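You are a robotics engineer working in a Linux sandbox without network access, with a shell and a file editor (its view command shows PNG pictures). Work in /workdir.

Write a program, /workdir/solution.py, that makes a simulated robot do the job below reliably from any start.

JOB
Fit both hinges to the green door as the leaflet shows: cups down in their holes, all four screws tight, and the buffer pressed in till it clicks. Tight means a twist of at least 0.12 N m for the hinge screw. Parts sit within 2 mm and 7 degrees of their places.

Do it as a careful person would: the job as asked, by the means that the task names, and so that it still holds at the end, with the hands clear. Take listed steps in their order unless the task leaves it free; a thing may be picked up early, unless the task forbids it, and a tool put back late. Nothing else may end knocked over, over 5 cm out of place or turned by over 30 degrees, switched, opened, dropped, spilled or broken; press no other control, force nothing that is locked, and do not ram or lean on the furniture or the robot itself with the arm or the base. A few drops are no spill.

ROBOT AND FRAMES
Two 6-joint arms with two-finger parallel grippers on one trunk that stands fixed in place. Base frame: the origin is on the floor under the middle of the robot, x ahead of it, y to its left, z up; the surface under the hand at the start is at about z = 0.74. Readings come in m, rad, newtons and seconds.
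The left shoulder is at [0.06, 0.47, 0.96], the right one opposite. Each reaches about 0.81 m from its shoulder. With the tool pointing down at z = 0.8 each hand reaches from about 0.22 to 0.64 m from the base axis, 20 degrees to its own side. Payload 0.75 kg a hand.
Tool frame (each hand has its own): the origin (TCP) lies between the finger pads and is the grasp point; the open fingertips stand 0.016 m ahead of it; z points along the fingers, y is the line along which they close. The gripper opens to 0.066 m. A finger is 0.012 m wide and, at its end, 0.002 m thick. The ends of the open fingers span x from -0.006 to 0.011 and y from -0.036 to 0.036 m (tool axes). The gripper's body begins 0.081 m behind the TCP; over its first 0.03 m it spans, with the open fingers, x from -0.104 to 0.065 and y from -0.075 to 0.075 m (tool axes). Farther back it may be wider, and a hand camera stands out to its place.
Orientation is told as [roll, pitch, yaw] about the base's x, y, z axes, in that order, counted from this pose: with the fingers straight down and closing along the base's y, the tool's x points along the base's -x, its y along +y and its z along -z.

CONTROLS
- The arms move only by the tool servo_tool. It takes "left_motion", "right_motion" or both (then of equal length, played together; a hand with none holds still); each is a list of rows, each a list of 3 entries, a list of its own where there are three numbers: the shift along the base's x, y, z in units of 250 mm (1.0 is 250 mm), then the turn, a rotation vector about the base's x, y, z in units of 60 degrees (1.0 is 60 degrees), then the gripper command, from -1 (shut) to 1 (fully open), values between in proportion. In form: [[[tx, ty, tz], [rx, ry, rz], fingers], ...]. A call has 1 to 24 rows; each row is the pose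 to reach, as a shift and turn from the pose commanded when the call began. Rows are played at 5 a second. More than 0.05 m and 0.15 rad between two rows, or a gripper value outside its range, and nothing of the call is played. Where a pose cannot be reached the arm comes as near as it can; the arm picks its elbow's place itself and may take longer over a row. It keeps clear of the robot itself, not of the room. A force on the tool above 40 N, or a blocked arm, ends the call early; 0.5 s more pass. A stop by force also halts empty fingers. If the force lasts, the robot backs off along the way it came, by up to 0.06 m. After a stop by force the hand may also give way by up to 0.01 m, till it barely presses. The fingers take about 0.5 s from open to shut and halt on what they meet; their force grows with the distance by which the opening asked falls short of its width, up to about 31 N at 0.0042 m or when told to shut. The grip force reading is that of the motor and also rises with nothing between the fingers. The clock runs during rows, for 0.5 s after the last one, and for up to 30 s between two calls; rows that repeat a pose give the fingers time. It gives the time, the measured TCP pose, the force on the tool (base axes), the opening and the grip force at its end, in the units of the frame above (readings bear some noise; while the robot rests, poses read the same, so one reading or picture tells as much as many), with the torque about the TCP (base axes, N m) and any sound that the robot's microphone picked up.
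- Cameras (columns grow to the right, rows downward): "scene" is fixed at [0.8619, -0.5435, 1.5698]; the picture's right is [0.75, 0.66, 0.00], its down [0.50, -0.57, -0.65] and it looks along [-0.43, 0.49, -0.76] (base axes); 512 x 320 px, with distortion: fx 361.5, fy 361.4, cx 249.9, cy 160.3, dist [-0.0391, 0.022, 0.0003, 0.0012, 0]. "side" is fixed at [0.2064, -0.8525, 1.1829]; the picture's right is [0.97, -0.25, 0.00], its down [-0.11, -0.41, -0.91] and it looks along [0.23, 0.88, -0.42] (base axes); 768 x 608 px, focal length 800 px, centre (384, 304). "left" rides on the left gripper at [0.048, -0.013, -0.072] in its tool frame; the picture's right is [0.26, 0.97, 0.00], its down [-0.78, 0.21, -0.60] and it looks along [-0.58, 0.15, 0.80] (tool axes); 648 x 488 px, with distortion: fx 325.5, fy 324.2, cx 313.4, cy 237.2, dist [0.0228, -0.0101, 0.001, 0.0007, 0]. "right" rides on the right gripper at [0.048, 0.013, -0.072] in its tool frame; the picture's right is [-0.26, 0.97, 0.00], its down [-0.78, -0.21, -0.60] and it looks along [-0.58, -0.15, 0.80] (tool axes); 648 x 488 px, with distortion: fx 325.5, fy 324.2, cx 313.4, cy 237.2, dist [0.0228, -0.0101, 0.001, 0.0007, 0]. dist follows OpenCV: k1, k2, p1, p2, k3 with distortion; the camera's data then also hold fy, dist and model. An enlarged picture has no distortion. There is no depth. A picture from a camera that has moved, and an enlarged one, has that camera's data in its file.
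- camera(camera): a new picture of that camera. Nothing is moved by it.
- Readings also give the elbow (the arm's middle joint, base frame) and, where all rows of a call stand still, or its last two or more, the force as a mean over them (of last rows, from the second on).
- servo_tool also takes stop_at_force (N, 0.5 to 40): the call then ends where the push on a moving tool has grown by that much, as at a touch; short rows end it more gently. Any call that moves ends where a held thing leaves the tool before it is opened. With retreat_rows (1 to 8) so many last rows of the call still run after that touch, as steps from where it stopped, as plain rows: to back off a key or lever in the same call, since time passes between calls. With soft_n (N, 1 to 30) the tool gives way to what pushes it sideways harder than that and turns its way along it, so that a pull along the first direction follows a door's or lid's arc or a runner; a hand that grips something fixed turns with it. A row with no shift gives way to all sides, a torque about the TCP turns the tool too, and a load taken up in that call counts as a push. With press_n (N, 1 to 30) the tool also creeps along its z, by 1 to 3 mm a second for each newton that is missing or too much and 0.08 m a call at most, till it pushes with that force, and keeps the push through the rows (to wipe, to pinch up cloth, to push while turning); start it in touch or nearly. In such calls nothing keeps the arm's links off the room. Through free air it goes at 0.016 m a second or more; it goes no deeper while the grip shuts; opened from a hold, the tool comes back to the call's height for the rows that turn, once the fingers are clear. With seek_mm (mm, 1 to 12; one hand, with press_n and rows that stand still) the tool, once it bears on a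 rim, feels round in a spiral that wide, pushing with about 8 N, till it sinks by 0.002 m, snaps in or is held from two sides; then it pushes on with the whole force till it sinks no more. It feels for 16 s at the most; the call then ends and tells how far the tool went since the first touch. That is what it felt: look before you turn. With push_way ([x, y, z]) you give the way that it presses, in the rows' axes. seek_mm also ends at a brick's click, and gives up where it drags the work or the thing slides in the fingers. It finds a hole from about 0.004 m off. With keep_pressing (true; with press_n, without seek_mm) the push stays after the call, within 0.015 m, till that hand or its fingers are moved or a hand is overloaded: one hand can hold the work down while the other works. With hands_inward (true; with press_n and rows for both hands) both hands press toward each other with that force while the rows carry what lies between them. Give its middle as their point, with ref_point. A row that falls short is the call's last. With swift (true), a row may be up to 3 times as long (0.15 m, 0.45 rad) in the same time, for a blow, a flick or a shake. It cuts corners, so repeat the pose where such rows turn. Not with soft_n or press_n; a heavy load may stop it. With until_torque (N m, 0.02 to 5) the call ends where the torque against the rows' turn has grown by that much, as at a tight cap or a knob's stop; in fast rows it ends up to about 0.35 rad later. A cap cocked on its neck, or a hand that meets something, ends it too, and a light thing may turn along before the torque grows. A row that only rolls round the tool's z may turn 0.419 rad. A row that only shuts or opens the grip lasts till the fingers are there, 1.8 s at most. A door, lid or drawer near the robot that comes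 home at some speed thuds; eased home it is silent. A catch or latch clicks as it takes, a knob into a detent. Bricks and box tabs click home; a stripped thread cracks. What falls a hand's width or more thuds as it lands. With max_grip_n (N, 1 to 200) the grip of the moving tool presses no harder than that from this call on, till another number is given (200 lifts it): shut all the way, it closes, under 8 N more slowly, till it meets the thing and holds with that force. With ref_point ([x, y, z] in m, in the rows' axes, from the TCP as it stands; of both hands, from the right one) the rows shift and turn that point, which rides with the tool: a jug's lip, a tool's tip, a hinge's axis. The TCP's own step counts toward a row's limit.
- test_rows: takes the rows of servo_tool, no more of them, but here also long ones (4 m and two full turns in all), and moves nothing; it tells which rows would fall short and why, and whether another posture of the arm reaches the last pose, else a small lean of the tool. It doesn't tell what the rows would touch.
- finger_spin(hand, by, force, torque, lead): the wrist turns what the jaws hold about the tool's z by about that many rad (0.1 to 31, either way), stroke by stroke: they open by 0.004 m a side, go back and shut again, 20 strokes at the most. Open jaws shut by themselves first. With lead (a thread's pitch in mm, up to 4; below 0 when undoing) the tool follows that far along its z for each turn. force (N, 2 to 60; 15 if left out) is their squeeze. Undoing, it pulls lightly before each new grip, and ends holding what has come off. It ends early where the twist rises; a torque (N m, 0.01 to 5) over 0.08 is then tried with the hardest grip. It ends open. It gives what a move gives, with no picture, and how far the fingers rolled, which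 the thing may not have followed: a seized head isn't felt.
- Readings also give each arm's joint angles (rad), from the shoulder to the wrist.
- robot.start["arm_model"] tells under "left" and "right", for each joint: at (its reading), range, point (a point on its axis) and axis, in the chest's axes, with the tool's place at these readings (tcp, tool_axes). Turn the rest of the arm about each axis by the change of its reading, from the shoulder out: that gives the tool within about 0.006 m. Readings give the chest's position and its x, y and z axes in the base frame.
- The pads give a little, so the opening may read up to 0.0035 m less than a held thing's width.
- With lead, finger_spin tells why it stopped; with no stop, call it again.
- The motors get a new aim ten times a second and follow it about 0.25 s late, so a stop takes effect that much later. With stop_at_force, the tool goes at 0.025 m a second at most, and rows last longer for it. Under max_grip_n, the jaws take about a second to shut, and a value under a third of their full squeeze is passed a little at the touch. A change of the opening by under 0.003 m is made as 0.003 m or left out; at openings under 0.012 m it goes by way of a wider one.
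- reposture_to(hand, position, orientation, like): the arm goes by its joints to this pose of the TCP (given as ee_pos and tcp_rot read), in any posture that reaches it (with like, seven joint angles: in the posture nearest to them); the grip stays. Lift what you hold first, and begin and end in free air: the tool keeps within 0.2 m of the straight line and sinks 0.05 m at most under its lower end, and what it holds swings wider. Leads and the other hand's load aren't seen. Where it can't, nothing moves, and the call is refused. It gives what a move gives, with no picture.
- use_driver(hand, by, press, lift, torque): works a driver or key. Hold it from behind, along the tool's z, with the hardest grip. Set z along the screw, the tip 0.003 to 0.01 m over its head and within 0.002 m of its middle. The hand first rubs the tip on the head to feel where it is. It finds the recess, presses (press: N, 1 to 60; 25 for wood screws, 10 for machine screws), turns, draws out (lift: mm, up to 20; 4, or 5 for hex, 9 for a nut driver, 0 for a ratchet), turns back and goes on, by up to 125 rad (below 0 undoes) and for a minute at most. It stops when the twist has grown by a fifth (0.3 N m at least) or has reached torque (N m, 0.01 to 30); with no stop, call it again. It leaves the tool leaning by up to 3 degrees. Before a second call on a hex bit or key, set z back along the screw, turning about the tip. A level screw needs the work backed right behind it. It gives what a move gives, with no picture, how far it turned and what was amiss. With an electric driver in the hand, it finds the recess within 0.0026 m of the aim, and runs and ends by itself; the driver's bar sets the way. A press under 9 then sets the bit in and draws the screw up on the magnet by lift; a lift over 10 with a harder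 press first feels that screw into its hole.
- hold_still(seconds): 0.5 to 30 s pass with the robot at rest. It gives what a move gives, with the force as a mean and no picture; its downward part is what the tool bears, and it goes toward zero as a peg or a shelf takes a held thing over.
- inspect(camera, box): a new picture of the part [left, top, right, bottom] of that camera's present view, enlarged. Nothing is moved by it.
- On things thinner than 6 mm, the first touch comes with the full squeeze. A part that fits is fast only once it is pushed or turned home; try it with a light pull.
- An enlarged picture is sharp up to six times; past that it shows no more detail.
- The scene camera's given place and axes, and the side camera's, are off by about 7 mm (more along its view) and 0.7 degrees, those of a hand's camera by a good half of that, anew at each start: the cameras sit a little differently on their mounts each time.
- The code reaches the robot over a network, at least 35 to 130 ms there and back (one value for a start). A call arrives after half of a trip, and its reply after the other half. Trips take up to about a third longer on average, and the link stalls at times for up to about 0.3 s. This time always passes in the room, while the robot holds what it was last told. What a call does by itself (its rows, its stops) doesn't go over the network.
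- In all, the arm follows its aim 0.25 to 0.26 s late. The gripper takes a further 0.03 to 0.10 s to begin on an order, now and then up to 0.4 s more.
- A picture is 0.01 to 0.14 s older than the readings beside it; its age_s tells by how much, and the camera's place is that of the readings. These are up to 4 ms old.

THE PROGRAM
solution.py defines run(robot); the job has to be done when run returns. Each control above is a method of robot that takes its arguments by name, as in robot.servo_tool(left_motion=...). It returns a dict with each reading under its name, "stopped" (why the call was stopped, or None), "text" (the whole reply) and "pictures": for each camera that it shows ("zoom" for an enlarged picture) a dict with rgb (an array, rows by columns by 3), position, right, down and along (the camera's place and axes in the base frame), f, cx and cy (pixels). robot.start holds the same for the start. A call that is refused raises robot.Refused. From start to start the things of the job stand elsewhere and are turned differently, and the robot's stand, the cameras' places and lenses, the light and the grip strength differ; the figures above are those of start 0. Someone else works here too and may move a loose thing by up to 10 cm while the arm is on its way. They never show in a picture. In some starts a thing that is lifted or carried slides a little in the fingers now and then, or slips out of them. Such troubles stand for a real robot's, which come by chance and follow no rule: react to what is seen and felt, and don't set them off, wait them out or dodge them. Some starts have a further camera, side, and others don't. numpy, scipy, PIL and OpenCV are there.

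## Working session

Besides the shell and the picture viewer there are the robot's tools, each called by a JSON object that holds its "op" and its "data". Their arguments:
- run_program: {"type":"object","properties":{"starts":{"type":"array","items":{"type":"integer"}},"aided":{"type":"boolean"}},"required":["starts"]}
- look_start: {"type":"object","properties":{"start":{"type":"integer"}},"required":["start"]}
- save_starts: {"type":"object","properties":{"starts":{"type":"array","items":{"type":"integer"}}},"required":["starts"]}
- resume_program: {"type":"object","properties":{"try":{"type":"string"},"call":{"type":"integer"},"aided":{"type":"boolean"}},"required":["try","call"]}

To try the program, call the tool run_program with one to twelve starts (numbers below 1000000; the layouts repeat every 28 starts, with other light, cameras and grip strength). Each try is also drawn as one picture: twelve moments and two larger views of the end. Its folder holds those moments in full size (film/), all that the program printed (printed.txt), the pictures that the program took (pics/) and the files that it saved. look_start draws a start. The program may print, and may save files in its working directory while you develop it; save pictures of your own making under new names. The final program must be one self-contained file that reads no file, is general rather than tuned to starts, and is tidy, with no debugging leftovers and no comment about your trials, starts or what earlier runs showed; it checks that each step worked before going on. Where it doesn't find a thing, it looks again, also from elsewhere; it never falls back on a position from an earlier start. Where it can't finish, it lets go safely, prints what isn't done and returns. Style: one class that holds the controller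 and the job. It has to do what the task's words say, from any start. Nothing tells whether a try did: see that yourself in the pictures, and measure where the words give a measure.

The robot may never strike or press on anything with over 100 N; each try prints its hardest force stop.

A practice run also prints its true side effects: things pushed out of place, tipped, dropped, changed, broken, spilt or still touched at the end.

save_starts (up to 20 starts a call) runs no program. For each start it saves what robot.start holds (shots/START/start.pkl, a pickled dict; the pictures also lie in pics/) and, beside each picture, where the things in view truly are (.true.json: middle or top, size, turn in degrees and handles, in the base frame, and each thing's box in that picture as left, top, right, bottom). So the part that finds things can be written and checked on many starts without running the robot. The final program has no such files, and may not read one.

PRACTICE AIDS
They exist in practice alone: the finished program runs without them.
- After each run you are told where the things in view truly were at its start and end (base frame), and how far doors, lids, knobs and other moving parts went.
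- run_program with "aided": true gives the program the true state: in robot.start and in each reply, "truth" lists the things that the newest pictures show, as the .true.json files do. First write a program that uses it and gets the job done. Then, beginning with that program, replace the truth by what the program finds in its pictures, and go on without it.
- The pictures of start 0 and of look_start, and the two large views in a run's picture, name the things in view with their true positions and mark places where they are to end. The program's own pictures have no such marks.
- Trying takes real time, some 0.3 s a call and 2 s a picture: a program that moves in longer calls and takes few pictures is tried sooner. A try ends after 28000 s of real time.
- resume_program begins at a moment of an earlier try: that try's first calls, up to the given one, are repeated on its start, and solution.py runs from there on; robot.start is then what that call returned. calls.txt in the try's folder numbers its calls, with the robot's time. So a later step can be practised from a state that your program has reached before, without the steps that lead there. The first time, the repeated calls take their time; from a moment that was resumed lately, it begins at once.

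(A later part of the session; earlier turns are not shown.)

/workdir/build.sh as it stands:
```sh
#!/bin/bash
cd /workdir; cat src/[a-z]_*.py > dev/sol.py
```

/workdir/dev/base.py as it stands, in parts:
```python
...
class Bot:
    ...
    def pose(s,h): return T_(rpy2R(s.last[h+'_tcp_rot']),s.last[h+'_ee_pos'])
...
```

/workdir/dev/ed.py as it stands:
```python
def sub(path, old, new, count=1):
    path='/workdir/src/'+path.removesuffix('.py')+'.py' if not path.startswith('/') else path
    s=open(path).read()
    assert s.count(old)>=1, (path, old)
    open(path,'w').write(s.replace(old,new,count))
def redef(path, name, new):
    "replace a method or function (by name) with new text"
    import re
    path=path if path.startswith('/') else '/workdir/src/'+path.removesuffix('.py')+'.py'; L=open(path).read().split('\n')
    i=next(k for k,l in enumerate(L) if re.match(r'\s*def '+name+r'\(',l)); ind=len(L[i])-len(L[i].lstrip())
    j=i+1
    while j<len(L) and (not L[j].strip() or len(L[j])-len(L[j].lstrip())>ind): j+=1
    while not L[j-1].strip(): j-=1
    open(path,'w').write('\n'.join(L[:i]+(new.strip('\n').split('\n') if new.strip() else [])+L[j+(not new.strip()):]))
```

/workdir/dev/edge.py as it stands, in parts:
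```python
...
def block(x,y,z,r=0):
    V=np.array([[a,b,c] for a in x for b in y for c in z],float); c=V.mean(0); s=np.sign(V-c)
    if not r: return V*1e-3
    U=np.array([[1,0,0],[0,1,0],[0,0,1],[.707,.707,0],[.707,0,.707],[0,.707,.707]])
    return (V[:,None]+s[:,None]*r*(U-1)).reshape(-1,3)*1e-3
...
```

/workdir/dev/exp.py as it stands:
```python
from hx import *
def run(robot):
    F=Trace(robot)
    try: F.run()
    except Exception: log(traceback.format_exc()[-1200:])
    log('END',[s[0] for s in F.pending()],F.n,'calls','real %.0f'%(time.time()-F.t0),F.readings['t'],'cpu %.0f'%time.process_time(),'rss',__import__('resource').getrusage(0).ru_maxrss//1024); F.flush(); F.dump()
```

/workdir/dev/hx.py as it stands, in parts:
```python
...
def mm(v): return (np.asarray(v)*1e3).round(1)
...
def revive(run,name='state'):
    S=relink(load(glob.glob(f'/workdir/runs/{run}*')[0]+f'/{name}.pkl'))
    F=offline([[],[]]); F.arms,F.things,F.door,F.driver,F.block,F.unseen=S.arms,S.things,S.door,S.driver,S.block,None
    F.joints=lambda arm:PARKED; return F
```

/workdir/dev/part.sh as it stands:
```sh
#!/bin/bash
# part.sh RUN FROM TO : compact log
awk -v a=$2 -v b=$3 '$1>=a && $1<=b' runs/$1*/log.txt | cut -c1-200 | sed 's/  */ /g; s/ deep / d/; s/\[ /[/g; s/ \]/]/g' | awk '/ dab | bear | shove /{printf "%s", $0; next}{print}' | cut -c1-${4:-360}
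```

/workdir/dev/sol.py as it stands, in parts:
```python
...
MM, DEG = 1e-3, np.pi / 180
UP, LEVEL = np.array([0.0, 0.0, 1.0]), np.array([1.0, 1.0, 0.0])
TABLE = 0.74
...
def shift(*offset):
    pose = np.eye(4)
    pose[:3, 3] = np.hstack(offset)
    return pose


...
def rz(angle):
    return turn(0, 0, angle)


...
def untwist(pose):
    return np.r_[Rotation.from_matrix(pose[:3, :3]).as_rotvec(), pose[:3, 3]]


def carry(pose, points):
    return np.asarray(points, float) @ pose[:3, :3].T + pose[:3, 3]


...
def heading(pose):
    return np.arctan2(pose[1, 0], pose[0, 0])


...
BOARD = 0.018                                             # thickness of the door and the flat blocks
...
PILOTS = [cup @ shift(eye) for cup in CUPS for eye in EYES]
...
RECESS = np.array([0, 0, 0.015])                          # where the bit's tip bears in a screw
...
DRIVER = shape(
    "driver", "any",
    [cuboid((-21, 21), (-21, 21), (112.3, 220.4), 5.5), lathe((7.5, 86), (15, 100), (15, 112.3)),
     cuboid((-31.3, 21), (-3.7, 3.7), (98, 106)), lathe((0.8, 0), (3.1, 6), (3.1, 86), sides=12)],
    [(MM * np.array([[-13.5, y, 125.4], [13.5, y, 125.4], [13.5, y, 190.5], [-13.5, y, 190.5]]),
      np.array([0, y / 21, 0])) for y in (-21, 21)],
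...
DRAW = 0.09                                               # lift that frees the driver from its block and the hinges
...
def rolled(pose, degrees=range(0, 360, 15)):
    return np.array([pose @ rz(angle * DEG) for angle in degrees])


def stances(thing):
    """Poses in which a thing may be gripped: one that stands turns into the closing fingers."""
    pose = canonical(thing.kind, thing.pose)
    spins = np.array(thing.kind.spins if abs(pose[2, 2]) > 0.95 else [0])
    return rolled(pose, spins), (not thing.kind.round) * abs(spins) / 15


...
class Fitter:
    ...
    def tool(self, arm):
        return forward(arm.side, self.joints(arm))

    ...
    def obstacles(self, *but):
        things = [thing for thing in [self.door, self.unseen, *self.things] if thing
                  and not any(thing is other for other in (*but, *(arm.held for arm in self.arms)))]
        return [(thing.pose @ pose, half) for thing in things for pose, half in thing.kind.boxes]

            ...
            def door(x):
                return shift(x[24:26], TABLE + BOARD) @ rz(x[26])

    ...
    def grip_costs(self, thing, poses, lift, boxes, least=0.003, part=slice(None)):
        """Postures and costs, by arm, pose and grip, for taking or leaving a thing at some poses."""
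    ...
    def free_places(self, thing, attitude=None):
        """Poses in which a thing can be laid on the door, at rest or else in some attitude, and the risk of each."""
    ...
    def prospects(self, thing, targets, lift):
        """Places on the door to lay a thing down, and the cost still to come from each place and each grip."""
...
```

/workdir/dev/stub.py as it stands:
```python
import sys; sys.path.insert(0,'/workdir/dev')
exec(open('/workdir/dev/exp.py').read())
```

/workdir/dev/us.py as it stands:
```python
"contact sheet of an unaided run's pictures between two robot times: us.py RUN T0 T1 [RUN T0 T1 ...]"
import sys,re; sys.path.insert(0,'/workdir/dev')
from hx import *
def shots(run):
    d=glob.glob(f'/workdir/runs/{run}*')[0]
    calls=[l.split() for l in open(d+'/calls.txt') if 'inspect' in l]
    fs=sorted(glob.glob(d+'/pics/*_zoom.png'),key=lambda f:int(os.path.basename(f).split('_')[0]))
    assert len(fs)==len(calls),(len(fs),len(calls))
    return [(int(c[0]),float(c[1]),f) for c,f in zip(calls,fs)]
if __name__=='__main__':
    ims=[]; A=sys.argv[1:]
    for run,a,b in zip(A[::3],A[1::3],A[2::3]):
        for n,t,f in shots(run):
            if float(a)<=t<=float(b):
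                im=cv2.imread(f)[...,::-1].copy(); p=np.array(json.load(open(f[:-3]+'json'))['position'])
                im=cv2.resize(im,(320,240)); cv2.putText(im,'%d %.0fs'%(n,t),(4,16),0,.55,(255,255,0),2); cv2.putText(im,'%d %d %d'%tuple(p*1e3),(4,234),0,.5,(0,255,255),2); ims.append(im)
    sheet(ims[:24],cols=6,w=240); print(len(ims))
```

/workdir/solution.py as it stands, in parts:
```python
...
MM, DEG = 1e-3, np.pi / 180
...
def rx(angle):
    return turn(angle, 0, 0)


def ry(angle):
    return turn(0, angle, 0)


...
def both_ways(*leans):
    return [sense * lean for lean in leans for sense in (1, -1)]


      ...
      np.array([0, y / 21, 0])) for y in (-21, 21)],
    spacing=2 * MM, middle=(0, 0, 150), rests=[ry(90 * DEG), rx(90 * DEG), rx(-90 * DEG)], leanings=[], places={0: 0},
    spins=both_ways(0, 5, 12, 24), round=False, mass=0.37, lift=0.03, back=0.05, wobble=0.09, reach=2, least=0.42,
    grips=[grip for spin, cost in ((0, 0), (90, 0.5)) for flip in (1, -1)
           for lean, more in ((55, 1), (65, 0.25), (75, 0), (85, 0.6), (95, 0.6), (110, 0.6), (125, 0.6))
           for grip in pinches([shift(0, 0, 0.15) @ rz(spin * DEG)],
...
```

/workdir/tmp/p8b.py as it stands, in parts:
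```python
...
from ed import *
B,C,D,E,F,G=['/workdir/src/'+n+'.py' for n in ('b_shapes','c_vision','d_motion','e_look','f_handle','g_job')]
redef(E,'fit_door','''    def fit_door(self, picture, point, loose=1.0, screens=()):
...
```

```bash
cd /workdir; cat > dev/t50.py <<'E'
from hx import *
F=revive('064_start174')
D=F.driver; F.drawn=np.zeros(3)
for t in F.things: print(t.kind.name, mm(t.pose[:3,3]), end='; ')
print()
F.door.pose=shift(.508,-.047,TABLE+BOARD)@rz(1*DEG)
D.pose=shift(F.block.pose[:3,3])@rz(heading(F.block.pose))
T=[rolled(shift(carry(F.door.pose@p,RECESS)-.006*UP)) for p in PILOTS]
boxes=F.obstacles(D)
direct=[F.grip_costs(D,t,DRAW,boxes)[1].min(1) for t in T]
places,risk=F.free_places(D); print(len(places))
lay=F.grip_costs(D,places,DRIVER.lift,boxes)[1].min(1)
poses,extra=stances(D)
take=(F.grip_costs(D,poses,DRAW,boxes)[1]+extra[:,None]).min(1)
pr=F.prospects(D,T[0],DRAW)[2]
for g,G in enumerate(DRIVER.grips):
    if np.isfinite(take[1,g]): print(g,G.tool[:3,2].round(2),G.tool[:3,0].round(1),'take %.1f'%take[1,g],'prospect %.1f'%pr[1,g],[round(d[1,g],1) for d in direct],'lay %.1f'%lay[1,g])
E
cd dev && python t50.py; cd ..; python dev/us.py 072_start1042 1256 1450
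```

```text
leaflet [757.7 -79.5 740. ]; hinge block [592.3 241.1 740. ]; screw block [ 440.  -352.9  740. ]; tool block [ 563.4 -394.2  746. ]; driver [ 566.1 -397.2  742.7]; hinge [ 612.5 -170.9  756.5]; hinge [615.5  58.7 756.5]; screw [606.4  82.8 745. ]; screw [ 602.6 -194.8  745. ]; screw [605.7  34.8 745. ]; screw [ 603.3 -146.8  745. ]; buffer [402.  -53.3 748.4]; 
119
0 [ 0.82  0.   -0.57] [0.6 0.  0.8] take 2.1 prospect 1.4 [np.float64(0.4), np.float64(0.5), np.float64(inf), np.float64(inf)] lay 0.4
2 [ 0.91  0.   -0.42] [0.4 0.  0.9] take 1.4 prospect 0.7 [np.float64(0.4), np.float64(0.5), np.float64(1.3), np.float64(inf)] lay 0.3
4 [ 0.97  0.   -0.26] [0.3 0.  1. ] take 1.3 prospect 0.5 [np.float64(0.5), np.float64(0.5), np.float64(1.0), np.float64(inf)] lay 0.2
6 [ 1.    0.   -0.09] [0.1 0.  1. ] take 1.4 prospect 1.1 [np.float64(0.5), np.float64(0.5), np.float64(0.8), np.float64(2.5)] lay 0.2
8 [1.   0.   0.09] [-0.1  0.   1. ] take 1.8 prospect 1.1 [np.float64(0.5), np.float64(0.5), np.float64(1.0), np.float64(inf)] lay 0.2
14 [ 0.82  0.   -0.57] [-0.6  0.  -0.8] take 2.1 prospect 4.6 [np.float64(0.4), np.float64(0.4), np.float64(inf), np.float64(inf)] lay 0.3
16 [ 0.91  0.   -0.42] [-0.4  0.  -0.9] take 0.7 prospect 3.8 [np.float64(0.5), np.float64(0.5), np.float64(1.4), np.float64(inf)] lay 0.3
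18 [ 0.97  0.   -0.26] [-0.3  0.  -1. ] take 0.2 prospect 3.6 [np.float64(0.4), np.float64(0.4), np.float64(1.1), np.float64(inf)] lay 0.2
20 [ 1.    0.   -0.09] [-0.1  0.  -1. ] take 0.2 prospect 4.1 [np.float64(0.3), np.float64(0.3), np.float64(0.6), np.float64(2.5)] lay 0.2
22 [1.   0.   0.09] [ 0.1  0.  -1. ] take 0.3 prospect 4.2 [np.float64(0.3), np.float64(0.3), np.float64(0.5), np.float64(1.9)] lay 0.2
29 [-0.   -0.82 -0.57] [-0.  -0.6  0.8] take 0.5 prospect 1.9 [np.float64(0.4), np.float64(0.5), np.float64(inf), np.float64(inf)] lay inf
31 [-0.   -0.91 -0.42] [-0.  -0.4  0.9] take 0.5 prospect 1.2 [np.float64(0.4), np.float64(0.5), np.float64(1.3), np.float64(inf)] lay inf
33 [-0.   -0.97 -0.26] [-0.  -0.3  1. ] take 0.7 prospect 1.0 [np.float64(0.5), np.float64(0.5), np.float64(1.0), np.float64(inf)] lay inf
35 [-0.   -1.   -0.09] [-0.  -0.1  1. ] take 0.9 prospect 1.6 [np.float64(0.5), np.float64(0.5), np.float64(0.8), np.float64(2.5)] lay inf
43 [-0.   -0.82 -0.57] [-0.   0.6 -0.8] take 0.5 prospect inf [np.float64(0.4), np.float64(0.4), np.float64(inf), np.float64(inf)] lay inf
45 [-0.   -0.91 -0.42] [-0.   0.4 -0.9] take 0.6 prospect inf [np.float64(0.5), np.float64(0.5), np.float64(1.4), np.float64(inf)] lay inf
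47 [-0.   -0.97 -0.26] [-0.   0.3 -1. ] take 0.7 prospect inf [np.float64(0.4), np.float64(0.4), np.float64(1.1), np.float64(inf)] lay inf
49 [-0.   -1.   -0.09] [-0.   0.1 -1. ] take 0.9 prospect inf [np.float64(0.3), np.float64(0.3), np.float64(0.6), np.float64(2.5)] lay inf
51 [-0.   -1.    0.09] [-0.  -0.1 -1. ] take 1.2 prospect inf [np.float64(0.3), np.float64(0.3), np.float64(0.5), np.float64(1.9)] lay inf
19
```

View /workdir/tmp/a.png

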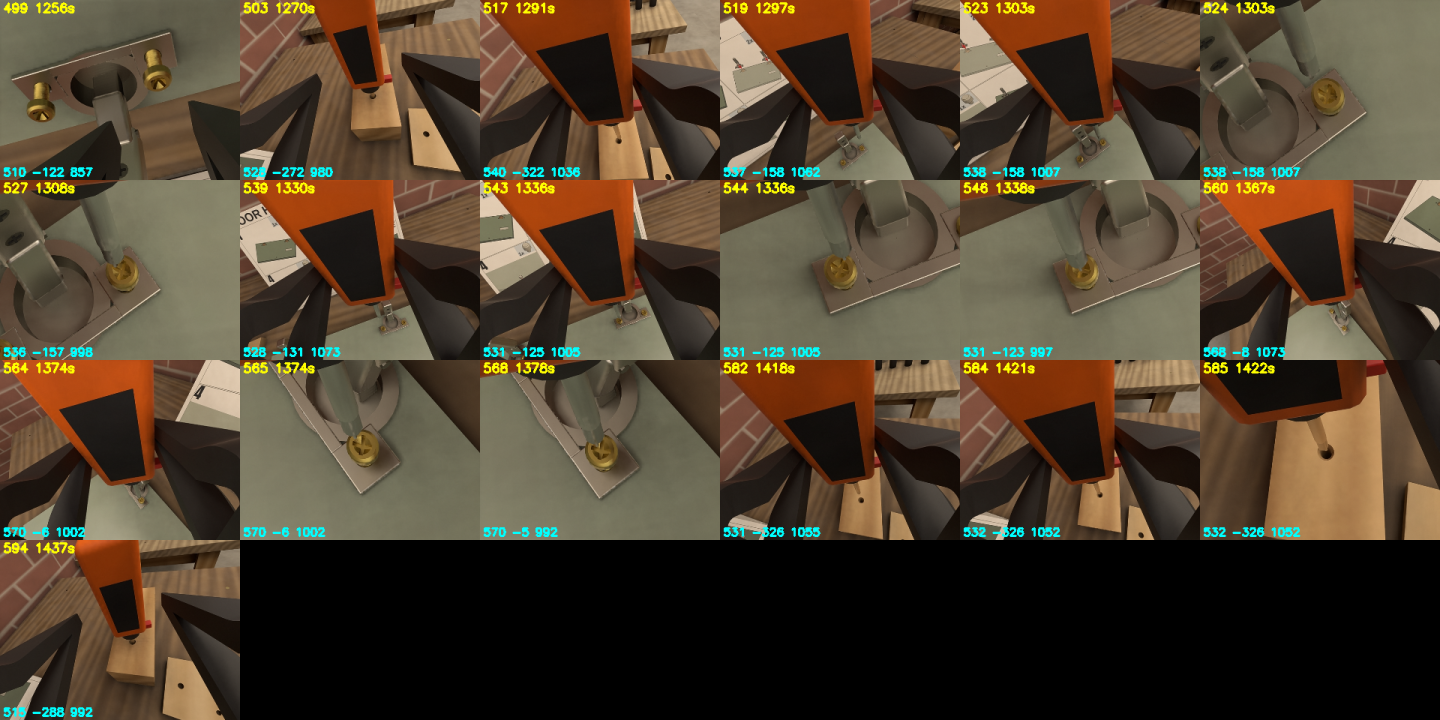

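```bash
cd /workdir; python - <<'E'
import sys; sys.path.insert(0,'/workdir/dev')
from ed import *
sub('b_shapes','''    spacing=2 * MM, middle=(0, 0, 150), rests=[ry(90 * DEG), rx(90 * DEG), rx(-90 * DEG)], leanings=[], places={0: 0},
    spins=both_ways(0, 5, 12, 24), round=False, mass=0.37, lift=0.03, back=0.05, wobble=0.09, reach=2, least=0.42,
''','''    spacing=2 * MM, middle=(0, 0, 150), rests=[ry(90 * DEG), rx(90 * DEG), rx(-90 * DEG)], leanings=[],
    places={0: 0, 1: 0.5, 2: 0.5}, spins=both_ways(0, 5, 12, 24), round=False, mass=0.37, lift=0.03, back=0.05,
    wobble=0.09, reach=2, least=0.42,
''')
E
./build.sh; cd dev; time python t50.py | cut -c1-200 | sed 's/np.float64//g'; cd ..; cp dev/stub.py solution.py
```

```text
leaflet [757.7 -79.5 740. ]; hinge block [592.3 241.1 740. ]; screw block [ 440.  -352.9  740. ]; tool block [ 563.4 -394.2  746. ]; driver [ 566.1 -397.2  742.7]; hinge [ 612.5 -170.9  756.5]; hinge 
355
0 [ 0.82  0.   -0.57] [0.6 0.  0.8] take 2.1 prospect 1.4 [(0.4), (0.5), (inf), (inf)] lay 0.4
2 [ 0.91  0.   -0.42] [0.4 0.  0.9] take 1.4 prospect 0.7 [(0.4), (0.5), (1.3), (inf)] lay 0.3
4 [ 0.97  0.   -0.26] [0.3 0.  1. ] take 1.3 prospect 0.5 [(0.5), (0.5), (1.0), (inf)] lay 0.2
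6 [ 1.    0.   -0.09] [0.1 0.  1. ] take 1.4 prospect 1.1 [(0.5), (0.5), (0.8), (2.5)] lay 0.2
8 [1.   0.   0.09] [-0.1  0.   1. ] take 1.8 prospect 1.1 [(0.5), (0.5), (1.0), (inf)] lay 0.2
14 [ 0.82  0.   -0.57] [-0.6  0.  -0.8] take 2.1 prospect 4.6 [(0.4), (0.4), (inf), (inf)] lay 0.3
16 [ 0.91  0.   -0.42] [-0.4  0.  -0.9] take 0.7 prospect 3.8 [(0.5), (0.5), (1.4), (inf)] lay 0.3
18 [ 0.97  0.   -0.26] [-0.3  0.  -1. ] take 0.2 prospect 3.6 [(0.4), (0.4), (1.1), (inf)] lay 0.2
20 [ 1.    0.   -0.09] [-0.1  0.  -1. ] take 0.2 prospect 4.1 [(0.3), (0.3), (0.6), (2.5)] lay 0.2
22 [1.   0.   0.09] [ 0.1  0.  -1. ] take 0.3 prospect 4.2 [(0.3), (0.3), (0.5), (1.9)] lay 0.2
29 [-0.   -0.82 -0.57] [-0.  -0.6  0.8] take 0.5 prospect 1.9 [(0.4), (0.5), (inf), (inf)] lay 0.4
31 [-0.   -0.91 -0.42] [-0.  -0.4  0.9] take 0.5 prospect 1.2 [(0.4), (0.5), (1.3), (inf)] lay 0.3
33 [-0.   -0.97 -0.26] [-0.  -0.3  1. ] take 0.7 prospect 1.0 [(0.5), (0.5), (1.0), (inf)] lay 0.2
35 [-0.   -1.   -0.09] [-0.  -0.1  1. ] take 0.9 prospect 1.6 [(0.5), (0.5), (0.8), (2.5)] lay 0.2
43 [-0.   -0.82 -0.57] [-0.   0.6 -0.8] take 0.5 prospect 6.1 [(0.4), (0.4), (inf), (inf)] lay 0.3
45 [-0.   -0.91 -0.42] [-0.   0.4 -0.9] take 0.6 prospect 5.3 [(0.5), (0.5), (1.4), (inf)] lay 0.3
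47 [-0.   -0.97 -0.26] [-0.   0.3 -1. ] take 0.7 prospect 5.1 [(0.4), (0.4), (1.1), (inf)] lay 0.2
49 [-0.   -1.   -0.09] [-0.   0.1 -1. ] take 0.9 prospect 5.6 [(0.3), (0.3), (0.6), (2.5)] lay 0.2
51 [-0.   -1.    0.09] [-0.  -0.1 -1. ] take 1.2 prospect 5.7 [(0.3), (0.3), (0.5), (1.9)] lay 0.2
real	0m8.395s
user	0m8.192s
sys	0m0.370s
```

{"op": "run_program", "data": {"starts": [1049,1042], "aided": true}}

```text
start 1049: the program ran to its end; ended at 2283 s after 1008 calls; force stops 0; side effects: none; picture: runs/073_start1049/film.png
truly, at the start (base frame, m): concealed hinge middle [0.628, 0.43, 0.783], turned 177.0 degrees; concealed hinge middle [0.382, 0.347, 0.763], turned 64.0 degrees; hinge screw middle [0.587, -0.363, 0.744], turned -77.0 degrees; hinge screw middle [0.344, -0.066, 0.744], turned 97.0 degrees; hinge screw middle [0.324, -0.154, 0.744], turned -135.0 degrees; hinge screw middle [0.562, -0.257, 0.744], turned -42.0 degrees; door buffer middle [0.516, -0.365, 0.748], turned 103.0 degrees; wall unit door middle [0.505, 0.0, 0.749], turned -90.0 degrees; screw block middle [0.445, -0.3, 0.749], turned -90.0 degrees; electric cross screwdriver middle [0.724, -0.257, 0.899], turned -52.0 degrees; way bar (green end pushed in: it drives in; red: o middle [0.72, -0.26, 0.848], slid to 0.005 (shut -0.005, open 0.005); hinge block middle [0.552, 0.303, 0.749], turned -97.0 degrees; electric cross screwdriver shaft middle [0.725, -0.257, 0.795], turned to -0.0 degrees (shut 0.0, open 360.0)
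truly, at the end (base frame, m): concealed hinge middle [0.621, 0.116, 0.789], turned -90.0 degrees; concealed hinge middle [0.618, -0.114, 0.789], turned -91.0 degrees; hinge screw middle [0.605, -0.09, 0.755], turned 76.0 degrees; hinge screw middle [0.607, 0.092, 0.755], turned 80.0 degrees; hinge screw middle [0.608, 0.14, 0.755], turned 63.0 degrees; hinge screw middle [0.605, -0.138, 0.755], turned 112.0 degrees; door buffer middle [0.403, 0.003, 0.758], turned -72.0 degrees; screw block middle [0.445, -0.3, 0.749], turned -90.0 degrees
truly, parts that move: way bar (green end pushed in: it drives in; red: o slides from -5 (shut) to 5 (open) mm: 5 at the start, 5 to 5 on the way, 5 at the end; electric cross screwdriver shaft turns from 0 (shut) to 360 (open) degrees: -0 at the start, -13586 to 0.2 on the way, -13586 at the end

start 1042: the program ran to its end; ended at 1455 s after 647 calls; force stops 1, the hardest at 41 N; side effects: none; picture: runs/073_start1042/film.png
truly, at the start (base frame, m): concealed hinge middle [0.468, 0.26, 0.786], turned -94.0 degrees; concealed hinge middle [0.624, 0.382, 0.763], turned -35.0 degrees; hinge screw middle [0.337, -0.116, 0.744], turned -61.0 degrees; hinge screw middle [0.346, -0.353, 0.744], turned 119.0 degrees; hinge screw middle [0.666, -0.303, 0.744], turned -62.0 degrees; hinge screw middle [0.414, -0.284, 0.744], turned -88.0 degrees; door buffer middle [0.34, -0.427, 0.748], turned -60.0 degrees; electric cross screwdriver middle [0.571, -0.39, 0.899], turned -82.0 degrees; screw block middle [0.445, -0.35, 0.749], turned -90.0 degrees; wall unit door middle [0.505, -0.05, 0.749], turned -90.0 degrees; way bar (green end pushed in: it drives in; red: o middle [0.566, -0.39, 0.848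], slid to 0.005 (shut -0.005, open 0.005); electric cross screwdriver shaft middle [0.572, -0.39, 0.795], turned to -0.0 degrees (shut 0.0, open 360.0); cross screwdriver middle [0.583, -0.473, 0.841], turned -82.0 degrees; tool block middle [0.578, -0.432, 0.775], turned -82.0 degrees; hinge block middle [0.591, 0.248, 0.749], turned -86.0 degrees
truly, at the end (base frame, m): concealed hinge middle [0.62, -0.164, 0.789], turned -88.0 degrees; concealed hinge middle [0.621, 0.066, 0.789], turned -90.0 degrees; hinge screw middle [0.608, 0.042, 0.755], turned 13.0 degrees; hinge screw middle [0.608, -0.14, 0.755], turned 79.0 degrees; hinge screw middle [0.608, -0.188, 0.755], turned 119.0 degrees; hinge screw middle [0.608, 0.09, 0.755], turned -8.0 degrees; door buffer middle [0.405, -0.048, 0.758], turned -177.0 degrees; electric cross screwdriver middle [0.573, -0.392, 0.899], turned -10.0 degrees; screw block middle [0.445, -0.35, 0.749], turned -90.0 degrees; cross screwdriver middle [0.582, -0.472, 0.841], turned -81.0 degrees; way bar (green end pushed in: it drives in; red: o middle [0.57, -0.396, 0.848], slid to 0.005 (shut -0.005, open 0.005); electric cross screwdriver shaft middle [0.57, -0.39, 0.795], turned to -8007.7 degrees (shut 0.0, open 360.0); tool block middle [0.576, -0.432, 0.775], turned -81.0 degrees
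truly, parts that move: way bar (green end pushed in: it drives in; red: o slides from -5 (shut) to 5 (open) mm: 5 at the start, 5 to 5 on the way, 5 at the end; electric cross screwdriver shaft turns from 0 (shut) to 360 (open) degrees: -0 at the start, -8007.7 to -0 on the way, -8007.7 at the end
```

```bash
cd /workdir; cp versions/v3.py solution.py; grep -n "STEP\|FAIL\|END" runs/073_start1042/log.txt | cut -c1-150; grep -n "driver\|set down" runs/073_start1042/log.txt | cut -c1-200; echo; grep -n "STEP\|FAIL\|END\|survey" runs/073_start1049/log.txt | cut -c1-250
```

```text
1:  0 STEP find the parts and the tools g t=0 real=0
7: 74 STEP fit hinge 1 fit_hinge t=247 real=255
45:134 STEP fit hinge 2 fit_hinge t=375 real=413
77:186 STEP set screw 3 stand t=484 real=564
117:241 STEP set screw 1 stand t=606 real=748
166:286 STEP set screw 4 stand t=704 real=926
208:343 STEP set screw 2 stand t=831 real=1106
239:376 STEP tighten screw 1 drive t=902 real=1215
275:418 STEP tighten screw 2 drive t=978 real=1323
294:439 STEP tighten screw 3 drive t=1013 real=1384
313:463 STEP tighten screw 4 drive t=1055 real=1456
326:485 FAIL the driver left the fingers | ('stopped in row 6 (left hand): the held thing left the tool; the commanded pose is now the measured one', 
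327:486 STEP tighten screw 4 drive t=1113 real=1525
358:524 STEP put the driver back stow_driver t=1187 real=1636
381:566 STEP set the buffer stand t=1282 real=1747
412:599 STEP press the buffer in press_buffer t=1352 real=1831
427:615 FAIL the buffer has not clicked in | 
428:616 STEP see whether a buffer is in its hole look_again t=1384 real=1873
436:631 STEP press the buffer in press_buffer t=1422 real=1911
450:645 STEP  park t=1448 real=1953
451:645 STEP  park t=1448 real=1953
452:END [] 647 calls real 1958 1455.2 cpu 206 rss 583
4: 55 driver 0.00 block 0.00 driver d=[-3.9 -3.8 -1.4] axis 0.2 yaw -1.3 (tilt 0) block turn 0.4 pic 16
20: 96 set down
58:155 set down
89:208 set down
178:308 set down
240:376 grip driver right fine z [-0.   -0.97 -0.26] x [-0.  -0.3  1. ] q [ 0.6  1.   1.  -1.2  1.8 -1.1]
241:380 refine driver True 0.00 moved 3 axis 1 spin -2 pic 95
317:474 refine driver True 0.00 moved 1 axis 0 spin 0 pic 113
318:474 set down
319:474 grip driver left fine z [-0.   -0.91 -0.42] x [-0.  -0.4  0.9] q [ 1.1  0.8  1.1 -0.4  1.   1.3]
320:477 refine driver True 0.00 moved 3 axis 0 spin 0 pic 114
326:485 FAIL the driver left the fingers | ('stopped in row 6 (left hand): the held thing left the tool; the commanded pose is now the measured one', 0.0, 0.0655)
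329:490 examine driver [451.   7. 791.] True 0.74
330:490 grip driver left fine z [ 0.91  0.   -0.42] x [0.4 0.  0.9] q [ 1.1  0.9  0.9 -0.4  1.2  1.4]
331:492 refine driver True 0.74 moved 2 axis 0 spin -0 pic 117
358:524 STEP put the driver back stow_driver t=1187 real=1636
362:534 refine driver True 0.74 moved 1 axis 0 spin 0 pic 125
363:534 set down
364:534 grip driver right fine z [ 0.97  0.   -0.26] x [0.3 0.  1. ] q [ 1.   0.8  1.  -0.2  1.2  1.1]
365:537 refine driver False 0.74 moved 0 axis 0 spin 0 pic 126
366:540 examine driver [415.  -3. 791.] True 0.74
367:540 grip driver right fine z [ 0.91  0.   -0.42] x [0.4 0.  0.9] q [ 1.1  0.8  1.2 -0.5  1.   1.3]
368:543 refine driver True 0.74 moved 1 axis 0 spin 0 pic 128
380:566 refine driver True 0.74 moved 4 axis 1 spin -0 pic 132

1:  0 STEP find the parts and the tools g t=0 real=0
5: 73 survey ['hinge block d=[ 6.6 -8.7 -0. ] axis 0.0 yaw 179.2 (tilt 0)', 'screw block d=[ 0.8 -3.7  0. ] axis 0.0 yaw -0.7 (tilt 0)', 'hinge d=[11.  -2.4 -0.2] axis 1.2 yaw -121.1 (tilt 90)', 'hinge d=[12.9 -6.1 -1.6] axis 0.3 yaw -0.3 (tilt 0)', 
6: 73 STEP fit hinge 1 fit_hinge t=260 real=271
51:146 STEP fit hinge 2 fit_hinge t=416 real=465
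85:195 STEP set screw 3 stand t=521 real=609
129:252 STEP set screw 1 stand t=650 real=798
156:284 STEP set screw 4 stand t=723 real=907
195:337 FAIL the screw left the fingers | (None, 0.0036, 0.0659)
196:338 STEP see whether a screw is in its hole look_again t=846 real=1082
203:350 STEP set screw 4 stand t=877 real=1118
244:405 STEP set screw 2 stand t=995 real=1287
245:405 FAIL no grip brings the screw to its place | 
246:406 STEP set screw 2 stand t=1001 real=1293
322:533 FAIL the screw does not come into a grip that serves | 
323:534 STEP set screw 2 stand t=1274 real=1607
400:657 FAIL the screw does not come into a grip that serves | 
401:658 STEP set screw 2 stand t=1529 real=1918
472:761 STEP tighten screw 1 drive t=1762 real=2233
505:801 STEP tighten screw 2 drive t=1843 real=2344
525:823 FAIL the screw has not gone down | 
526:824 STEP see whether a screw is in its hole look_again t=1882 real=2428
535:838 STEP tighten screw 2 drive t=1914 real=2481
557:866 STEP tighten screw 3 drive t=1971 real=2569
587:909 STEP tighten screw 4 drive t=2066 real=2727
604:928 STEP put the driver back stow_driver t=2099 real=2800
622:963 STEP set the buffer stand t=2179 real=2929
649:992 STEP press the buffer in press_buffer t=2240 real=3017
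660:1004 STEP  park t=2268 real=3051
661:1004 STEP  park t=2268 real=3051
662:END [] 1008 calls real 3064 2283.1 cpu 325 rss 592
```

```bash
cd /workdir; sed -n 1,5p runs/073_start1049/log.txt | cut -c1-600; dev/part.sh 073_start1049 195 560 260 | head -150; python - <<'E'
import sys; sys.path.insert(0,'dev')
from hx import *
for r in ('073_start1049','073_start1042','069_start1021','069_start314'):
    F=revive(r)
    for a in F.arms: print(r,a.name,'bias',(a.bias*1e3).round(0),'mount',(untwist(a.mount)*1e3).round(1),'cam',mm(a.camera[:3,3]),'zero',mm(a.zero))
E
```

```text
  0 STEP find the parts and the tools g t=0 real=0
 31 spot [ 717.5 -257.5]
 49 spot [ 717.5 -257.5]
 53 driver 0.00 block 0.00 driver d=[ 4.8 -6.  -2.2] axis 1.0 yaw -2.7 (tilt 0) block turn 2.2 pic 16
 73 survey ['hinge block d=[ 6.6 -8.7 -0. ] axis 0.0 yaw 179.2 (tilt 0)', 'screw block d=[ 0.8 -3.7  0. ] axis 0.0 yaw -0.7 (tilt 0)', 'hinge d=[11.  -2.4 -0.2] axis 1.2 yaw -121.1 (tilt 90)', 'hinge d=[12.9 -6.1 -1.6] axis 0.3 yaw -0.3 (tilt 0)', 'door d=[ 4.9 -4.7  0. ] axis 0.0 yaw -0.8 (tilt 0)']
195 door True 0.00 [508.1 -7.3] -0.85 pic 50
195 seated True 0.57 [0. 0. 0.] [0. 0. 0.] [([0.615, 0.115, 0.789], -90.0, 0), ([0.615, -0.115, 0.789], -90.0, 0), ([0.505, 0.0, 0.749], -90.0, 0)]
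195 STEP set screw 3 stand t=521 real=609
195 grip screw right rough z [0.97 0. -0.23] x [0.2 0. 1.] q [1. 0.7 1.4 0. 1. 0.1]
200 refine screw True 0.72 moved 3 axis 1 spin -0 pic 51
202 dab [-0.3 -0.3 -2.5] d0 203 dab [-0.7 0.9 0.7] d0 204 dab [-0.2 0.5 -1.3] d0.002 205 shut w 9.7
207 hold True 0.72 w 9.7 [0.6 -0.2 2.2] [-0.1 0.1 -1.4] ROUGH pic 52
210 hold True 0.72 w 9.7 [0.7 -1.6 4.8] [-0.1 -0.1 -1.4] ROUGH pic 53
212 dab [-1.5 0.3 -1.6] d0 213 dab [1.4 0.1 -0.8] d0.003 217 refine screw True 0.72 moved 1 axis 4 spin -1 pic 54
217 set down
217 grip screw left fine z [0.53 0. -0.85] x [-0.8 0. -0.5] q [1.2 0.8 1.4 -1.1 0.5 -1.6]
223 refine screw True 0.72 moved 4 axis 1 spin 0 pic 55
225 dab [-0.6 0.8 -2.8] d0 226 dab [-0.6 -1.7 -0.2] d0 227 dab [0.8 -3.1 2.] d0.002 228 dab [0.6 0. 2.1] d0.002 229 shut w 9.9
231 hold True 0.72 w 9.9 [2.2 -1.3 -1.1] [-1.3 -0.1 1.5] pic 56
235 hold True 0.72 w 9.9 [2.6 -2.5 -1.6] [-1.2 -0.1 1.5] pic 57
236 door True 0.00 [512.1 -6.5] -0.44 hinge -0.0 [0.0, 0.0] pic 58
238 dab [-0.5 -0.3 -2.9] d0 239 dab [-1.5 0.5 -0.4] d0 240 dab [0.6 -0.7 0.9] d0.003 241 hold True 0.72 w 9.9 [2.7 -3.8 -1.8] [-1.1 -0. 1.6] pic 59
241 door True 0.00 [511. -6.4] -0.37 hinge -0.4 [0.0, 0.0] pic 59
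241 tip [-17.1 -1. 0.] ([0.585, 0.09, 0.767], 2)
242 dab [-0.4 1.9 -2.7] d0 243 dab [1.2 -1.1 3.8] d0 244 hold True 0.72 w 9.9 [2.5 -4.2 -1.5] [-1.2 -0.1 1.6] pic 60
244 door True 0.00 [511.3 -6.4] -0.13 hinge -0.0 [0.0, 0.0] pic 60
244 tip [1.1 -1.3 8.5] ([0.604, 0.09, 0.775], 3)
245 dab [0. -2.5 1.9] d0.0013 246 hold True 0.72 w 9.9 [2.7 -3.2 -1.8] [-1.2 -0. 1.4] pic 61
246 door True 0.00 [512. -7.1] 0.05 hinge -1.4 [0.0, 0.0] pic 61
246 tip [-0.8 -1.9 2.2] ([0.603, 0.089, 0.769], 4)
247 dab [0.3 -0.6 -0.4] d0.0013 248 hold True 0.72 w 9.7 [2.6 -4.1 -2.] [-1. -0. 1.9] pic 62
248 door True 0.00 [512. -7.3] 0.04 hinge -1.9 [-1.0, 0.0] pic 62
248 tip [0.1 -0.1 -0.9] ([0.603, 0.091, 0.766], 0)
252 door True 0.00 [511.4 -6.2] -0.39 hinge -1.0 [-1.0, 0.0] pic 63
252 stands True 0.72 ([0.603, 0.091, 0.766], 0) pic 63
252 STEP set screw 1 stand t=650 real=798
252 grip screw right fine z [0.79 0. -0.62] x [-0.6 0. -0.8] q [0.5 0.6 1.7 -0.3 0.4 -2.5]
259 refine screw True 0.73 moved 4 axis 1 spin -0 pic 64
261 dab [-1.2 -0.4 -1.7] d0 262 dab [2.3 0.9 1.5] d0 263 dab [-0.3 -0.1 -0.7] d0.002 264 shut w 9.7
266 hold True 0.73 w 9.7 [-1.2 0.5 1.2] [0.1 0.2 1.1] pic 65
269 hold True 0.73 w 9.7 [-2.2 1. 2.2] [-0.7 0.2 2.8] pic 66
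270 door True 0.00 [510.3 -1.5] -0.88 hinge 0.8 [0.0, 0.0] pic 67
272 dab [-0.3 0.3 -2.7] d0 273 dab [0.4 -0.6 2.4] d0 274 dab [0.5 0.7 -0.1] d0.003 275 hold True 0.73 w 9.7 [-2. 1.2 2.2] [-0.7 0.2 2.8] pic 68
275 door True 0.00 [510.2 -2.] -1.00 hinge -0.3 [0.0, 0.0] pic 68
275 tip [-18.3 1.5 -0.] ([0.584, -0.138, 0.767], 1)
276 dab [-0.4 -1. -0.5] d0 277 dab [-0.1 0. -0.5] d0 278 hold True 0.73 w 9.7 [-2.7 1.7 2.7] [-0.7 0.3 2.8] pic 69
278 door True 0.00 [510.3 -1.7] -1.05 hinge -0.0 [0.0, 0.0] pic 69
278 tip [-0.6 -0.3 4.3] ([0.602, -0.14, 0.771], 1)
279 dab [-0.2 0.8 -0.7] d0.0013 280 hold True 0.73 w 9.7 [-2.9 3.1 2.8] [-0.3 0.3 2.] pic 70
280 door True 0.00 [509.4 -0.9] -1.21 hinge 1.4 [0.0, 0.0] pic 70
280 tip [0. -1.2 -0.5] ([0.601, -0.139, 0.766], 0)
284 door True 0.00 [508.6 -1.9] -1.18 hinge 0.5 [0.0, 0.0] pic 71
284 stands True 0.73 ([0.601, -0.139, 0.766], 0) pic 71
284 STEP set screw 4 stand t=723 real=907
284 grip screw right rough z [0.97 0. -0.23] x [-0.2 0. -1.] q [0.9 0.5 1.8 -0. 0.8 0.9]
288 refine screw True 0.76 moved 3 axis 1 spin 0 pic 72
290 dab [0.6 1.2 -1.1] d0 291 dab [-1. -1.5 -1.3] d0 292 dab [-1.1 0.8 -1.6] d0.002 293 dab [-0.3 1.2 -1.4] d0.002 294 shut w 9.9
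296 hold True 0.76 w 9.9 [0.5 23.3 0.7] [-0.6 0.2 -1.4] ROUGH pic 73
300 hold True 0.76 w 9.9 [0.7 23.3 1.6] [-0.7 0.3 -1.4] ROUGH pic 74
302 dab [-1.9 -1.3 -4.5] d0 303 dab [1.5 -0.3 0.9] d0.003 307 refine screw True 0.76 moved 6 axis 21 spin 5 pic 75
307 set down
307 grip screw left fine z [0.53 0. -0.85] x [-0.8 0. -0.5] q [0.6 0.6 1.8 1.2 0.7 1.1]
314 refine screw True 0.76 moved 2 axis 2 spin 0 pic 76
316 dab [-0.8 -0.1 -3.4] d0 317 dab [0.3 0.6 0.5] d0 318 dab [1.7 -1.3 1.4] d0.002 319 dab [0. -0.5 1.4] d0.002 320 shut w 9.7
322 hold True 0.76 w 9.7 [1.9 -4.6 -1.1] [-0.7 -0. -0.8] pic 77
325 hold True 0.76 w 9.7 [1.5 -5.4 -1.] [-0.7 -0.1 -0.7] pic 78
326 door True 0.00 [511.4 -6.3] -0.77 hinge -0.4 [-1.0, 0.0] pic 79
328 dab [-1.4 -0.7 -2.4] d0 329 dab [-1.5 0.9 -3.] d0 330 dab [3. -0.4 1.7] d0.003 331 hold True 0.76 w 9.7 [1.3 -5.2 -0.9] [-0.7 -0.2 -0.8] pic 80
331 door True 0.00 [508.8 -5.1] -0.77 hinge 0.0 [-1.0, 0.0] pic 80
331 tip [-13.8 -1.3 0.] ([0.589, 0.137, 0.767], 5)
332 dab [-2.3 1.7 -3.3] d0 333 dab [3.8 -1.6 5.4] d0 334 hold True 0.76 w 9.7 [1.2 -6. -0.8] [-0.7 -0.2 -0.8] pic 81
334 door True 0.00 [510.8 -6.] -0.38 hinge 0.4 [-1.0, 0.0] pic 81
334 tip [3. -1.7 10.4] ([0.606, 0.137, 0.777], 5)
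335 dab [-1.8 -2.3 0.7] d0.0013 336 hold True 0.76 w 9.7 [-2.7 -4.8 1.4] [-0.9 -0.2 -1.3] pic 82
336 door True 0.00 [511.1 -6.] -0.38 hinge 0.5 [-1.0, 0.0] pic 82
336 tip [-1.7 -1.2 1.4] ([0.601, 0.137, 0.768], 14)
337 FAIL the screw left the fingers | (None, 0.0036, 0.0659)
338 STEP see whether a screw is in its hole look_again t=846 real=1082
341 door True 0.00 [513.7 -4.9] -1.16 hinge -2.1 [-3.0, -1.0] pic 83
341 stands False 0.76 ([0.605, 0.091, 0.766], 0) pic 83
348 door True 0.00 [509.6 -3.3] -1.41 pic 85
348 door True 0.00 [510. -2.8] -1.37 pic 85
350 door True 0.00 [513.8 -1.2] -1.23 hinge -3.0 [-3.0, -1.0] pic 86
350 stands False 0.76 ([0.605, 0.091, 0.766], 0) pic 86
350 STEP set screw 4 stand t=877 real=1118
353 examine screw [612. 134. 761.] False 0.26
355 examine screw [560. 130. 761.] True 0.91
355 grip screw left rough z [0.99 0. 0.12] x [0.1 0. -1.] q [0.6 0.8 1.2 0.2 0.8 -0.4]
359 refine screw True 0.91 moved 2 axis 2 spin 0 pic 90
361 dab [-1.1 0.9 -4.] d0 362 dab [1. -1.1 1.1] d0 363 dab [-0.4 -0.1 0.4] d0.002 364 shut w 9.9
366 hold True 0.91 w 9.9 [0.3 1.5 1.7] [0.8 0.1 0.2] ROUGH pic 91
369 hold True 0.91 w 9.9 [0.4 2.4 1.6] [0.7 0.1 0.3] ROUGH pic 92
371 dab [-2.1 0.6 -3.4] d0 372 dab [2.1 -0.7 1.1] d0.003 376 refine screw True 0.91 moved 1 axis 0 spin 0 pic 93
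376 set down
376 grip screw left fine z [0.53 0. -0.85] x [-0.8 0. -0.5] q [1. 1. 1. -0.6 1.6 -0.9]
380 refine screw True 0.91 moved 2 axis 1 spin 0 pic 94
382 dab [-1.2 -1.1 -3.3] d0 383 dab [0.9 -0.1 0.9] d0 384 dab [1.6 0.2 3.5] d0.002 385 dab [-0.8 0.5 3.5] d0.002 386 shut w 9.7
388 hold True 0.91 w 9.7 [-6.4 -1. 3.4] [-1.9 0.4 3.] pic 95
391 hold True 0.91 w 9.7 [-6.5 -0.8 3.9] [-1.9 0.3 2.9] pic 96
392 door True 0.00 [514.7 -6.] -1.37 hinge -2.7 [-3.0, -1.0] pic 97
394 dab [-1. 0.7 -2.5] d0 395 dab [1.2 -0.6 -0.4] d0 396 dab [0.7 -0.4 -0.3] d0.003 397 hold True 0.91 w 9.7 [-6.4 -0.3 4.1] [-1.9 0.2 2.9] pic 98
397 door True 0.00 [515. -6.4] -1.37 hinge -2.9 [-3.0, -1.0] pic 98
397 tip [-19. 0.2 -0.] ([0.588, 0.137, 0.766], 0)
398 dab [-0.1 -0.3 0.2] d0 399 hold True 0.91 w 9.7 [-6. -0.6 4.1] [-1.9 0.2 2.8] pic 99
399 door True 0.00 [515.3 -5.8] -1.54 hinge -3.5 [-3.0, -1.0] pic 99
399 tip [-0.7 -0.4 5.2] ([0.607, 0.137, 0.771], 1)
400 dab [-0. -0.4 -0.6] d0.0013 401 hold True 0.91 w 9.7 [-6.2 -1. 3.9] [-1.7 0.3 3.2] pic 100
401 door True 0.00 [514.6 -5.6] -1.58 hinge -1.9 [-3.0, -1.0] pic 100
401 tip [1.2 -0. -1.] ([0.608, 0.138, 0.766], 0)
405 door True 0.00 [514.6 -5.3] -1.43 hinge -1.2 [-3.0, -1.0] pic 101
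405 stands True 0.91 ([0.608, 0.138, 0.766], 0) pic 101
405 STEP set screw 2 stand t=995 real=1287
405 FAIL no grip brings the screw to its place | 
406 STEP set screw 2 stand t=1001 real=1293
410 examine screw [588. -368. 743.] True 0.73
410 grip screw right rough z [0.97 0. -0.23] x [0.2 0. 1.] q [0.2 0.9 1.1 0. 1.2 0.7]
413 refine screw True 0.73 moved 1 axis 1 spin -0 pic 103
415 dab [-2.3 -0.6 -3.3] d0 416 dab [2.2 0.1 1.9] d0 417 dab [-0.7 0.1 1.5] d0.002 418 shut w 9.9
420 hold True 0.73 w 9.9 [0.3 -0.4 0.9] [-0.9 0. 1.5] ROUGH pic 104
424 hold True 0.73 w 9.7 [0.4 -0.5 1.3] [-0.9 0. 1.7] ROUGH pic 105
426 dab [-1.8 1.5 -1.8] d0 427 dab [1.4 -0.7 -2.] d0.003 431 refine screw True 0.73 moved 0 axis 2 spin 0 pic 106
431 set down
431 grip screw right fine z [0.6 0. -0.8] x [-0.8 0. -0.6] q [0.4 0.8 1.3 0.6 1.4 0.9]
435 refine screw True 0.73 moved 2 axis 0 spin 0 pic 107
437 dab [0.3 -0.5 -2.2] d0 438 dab [0.4 0.5 -0.4] d0 439 dab [0.1 1.1 5.2] d0.002 440 dab [2. 0.4 5.1] d0.002 441 grip screw right rough z [0.97 0. -0.23] x [-0.2 0. -1.] q [0.7 0.6 1.5 -0. 1. 1.5]
444 refine screw True 0.73 moved 3 axis 0 spin 0 pic 108
446 dab [0.2 0.5 -2.4] d0 447 dab [-2.7 -1.6 -1.2] d0 448 dab [0.6 1.3 2.8] d0.002 449 dab [0.4 -0.2 2.7] d0.002 450 shut w 10.1
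452 hold True 0.73 w 10.1 [0.1 0.2 0.4] [-0.4 -0. 2.7] ROUGH pic 109
455 hold True 0.73 w 10.1 [0. 0.2 0.4] [-0.4 -0. 2.7] ROUGH pic 110
457 dab [-1.7 0.1 -2.8] d0 458 dab [-0.8 -0.3 -2.8] d0.003 462 refine screw True 0.73 moved 1 axis 1 spin 0 pic 111
462 set down
462 grip screw right rough z [0.97 0. -0.23] x [0.2 0. 1.] q [0.7 0.6 1.5 0. 1. -1.6]
465 refine screw True 0.73 moved 5 axis 1 spin -0 pic 112
467 dab [-1. -1.1 -3.6] d0 468 dab [0.2 0.3 1.] d0 469 dab [1.4 1.4 2.7] d0.002 470 dab [-0.3 -0.1 2.7] d0.002 471 shut w 3.8
473 hold True 0.73 w 3.8 [0.1 -1.3 -0.5] [1.4 -0.1 2.9] ROUGH pic 113
476 hold True 0.73 w 3.8 [0.1 -2. -0.5] [1.4 -0.1 2.9] ROUGH pic 114
478 dab [-0. 0.8 -2.4] d0 479 dab [0.5 0.5 -1.8] d0.003 483 refine screw True 0.73 moved 0 axis 1 spin -0 pic 115
483 set down
483 grip screw right fine z [0.6 0. -0.8] x [-0.8 0. -0.6] q [0.4 0.8 1.4 0.7 1.3 0.9]
487 refine screw True 0.73 moved 2 axis 0 spin 0 pic 116
489 dab [0.5 -0.1 -1.6] d0 490 dab [-0.8 -0.4 -0.4] d0 491 dab [1.9 2.2 5.4] d0.002 492 dab [0.4 0.9 5.3] d0.002 493 grip screw right rough z [0.97 0. -0.23] x [0. -1. -0.] q [0.7 0.6 1.5 -0. 1. -0.]
497 refine screw True 0.73 moved 2 axis 2 spin 1 pic 117
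499 dab [0.8 -0.8 -1.9] d0 500 dab [0.2 0.1 0.7] d0 501 dab [-0.3 0.9 2.6] d0.002 502 shut w 17.2
504 hold True 0.73 w 17.2 [1.4 -0.5 1.2] [0.6 -0.2 2.3] ROUGH pic 118
507 hold True 0.73 w 17.2 [1.3 -0.7 1.8] [0.6 -0.2 2.3] ROUGH pic 119
509 dab [-0.4 -1. -2.3] d0 510 dab [-0.4 0.7 -2.3] d0.003 514 refine screw True 0.73 moved 1 axis 2 spin 1 pic 120
514 set down
514 grip screw right fine z [0.53 0. -0.85] x [-0.8 0. -0.5] q [0.4 0.9 1.3 0.7 1.4 0.9]
518 refine screw True 0.73 moved 2 axis 3 spin -0 pic 121
520 dab [-0.2 -1.5 -3.1] d0 521 dab [0.4 -0.1 0.8] d0 522 dab [2.3 2. 4.9] d0.002 523 dab [0.3 1. 4.9] d0.002 524 grip screw right fine z [0.67 0. -0.74] x [-0.7 0. -0.7] q [0.4 0.8 1.4 0.6 1.3 1.]
527 refine screw True 0.73 moved 1 axis 1 spin -0 pic 122
529 dab [0.3 -0.4 -1.8] d0 530 dab [-1.1 -0.3 -0.6] d0 531 dab [1.6 2.1 4.7] d0.002 532 dab [0.3 0.6 4.9] d0.002 533 FAIL the screw does not come into a grip that serves | 
534 STEP set screw 2 stand t=1274 real=1607
534 grip screw right rough z [0.97 -0. -0.23] x [-0.1 0.9 -0.4] q [0.7 0.6 1.6 -0. 1. 2.7]
537 refine screw True 0.73 moved 2 axis 1 spin -0 pic 123
073_start1049 left bias [  53.    7.   -5. -108.  -67.  -26.] mount [ 0.5 -7.   0.4  4.3  1.5 -4.3] cam [ 48.2 -12.8 -72.6] zero [ 0.3 -0.4  0.3 -0.2 -0.3  1.3]
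073_start1049 right bias [ -3.   2.  -3. -16.   4. -16.] mount [-4.8  0.8 -0.2  0.7  1.9 -2.4] cam [ 48.3  12.8 -72.1] zero [-0.6 -0.2 -0.2 -0.8 -0.5  0.9]
073_start1042 left bias [ 13.  -1.   2.   4. -32. 114.] mount [ 0.9  4.4 -1.8  2.4 -0.7 -1.3] cam [ 48.4 -12.8 -72.9] zero [ 0.4  0.3 -0.  -1.6  1.   1.3]
073_start1042 right bias [-26.  -3.   5.  42.  23. -30.] mount [ 5.3  2.8 -0.5 -1.5 -2.2  4. ] cam [ 48.3  12.8 -72.1] zero [ 0.2 -0.5 -0.3 -1.8  1.1  1. ]
069_start1021 left bias [  51.    7.   -6. -107.  -67.  -20.] mount [ 3.1  5.   0.3  1.   2.1 -2.9] cam [ 48.4 -12.8 -72.8] zero [-0.  -0.1 -0.   0.6  0.3  1.6]
069_start1021 right bias [ -4.   2.  -4. -17.   5. -12.] mount [-5.3  7.6 -0.2  2.6  1.5 -3.6] cam [ 48.1  12.7 -71.8] zero [-0.3  0.   0.1  0.2  0.   2.1]
069_start314 left bias [ 13.  -2.   2.   4. -32. 115.] mount [-1.5  2.8 -1.8  1.   0.8 -0.8] cam [ 48.4 -12.8 -72.8] zero [-0.4  0.1 -0.  -0.9  2.1  0.8]
069_start314 right bias [-27.  -5.   9.  41.  22. -20.] mount [-4.8 -5.5 -0.3 -5.5  3.   0.1] cam [ 48.3  12.8 -72.2] zero [ 0.3  0.6 -0.5 -1.2  1.8  1.1]
```

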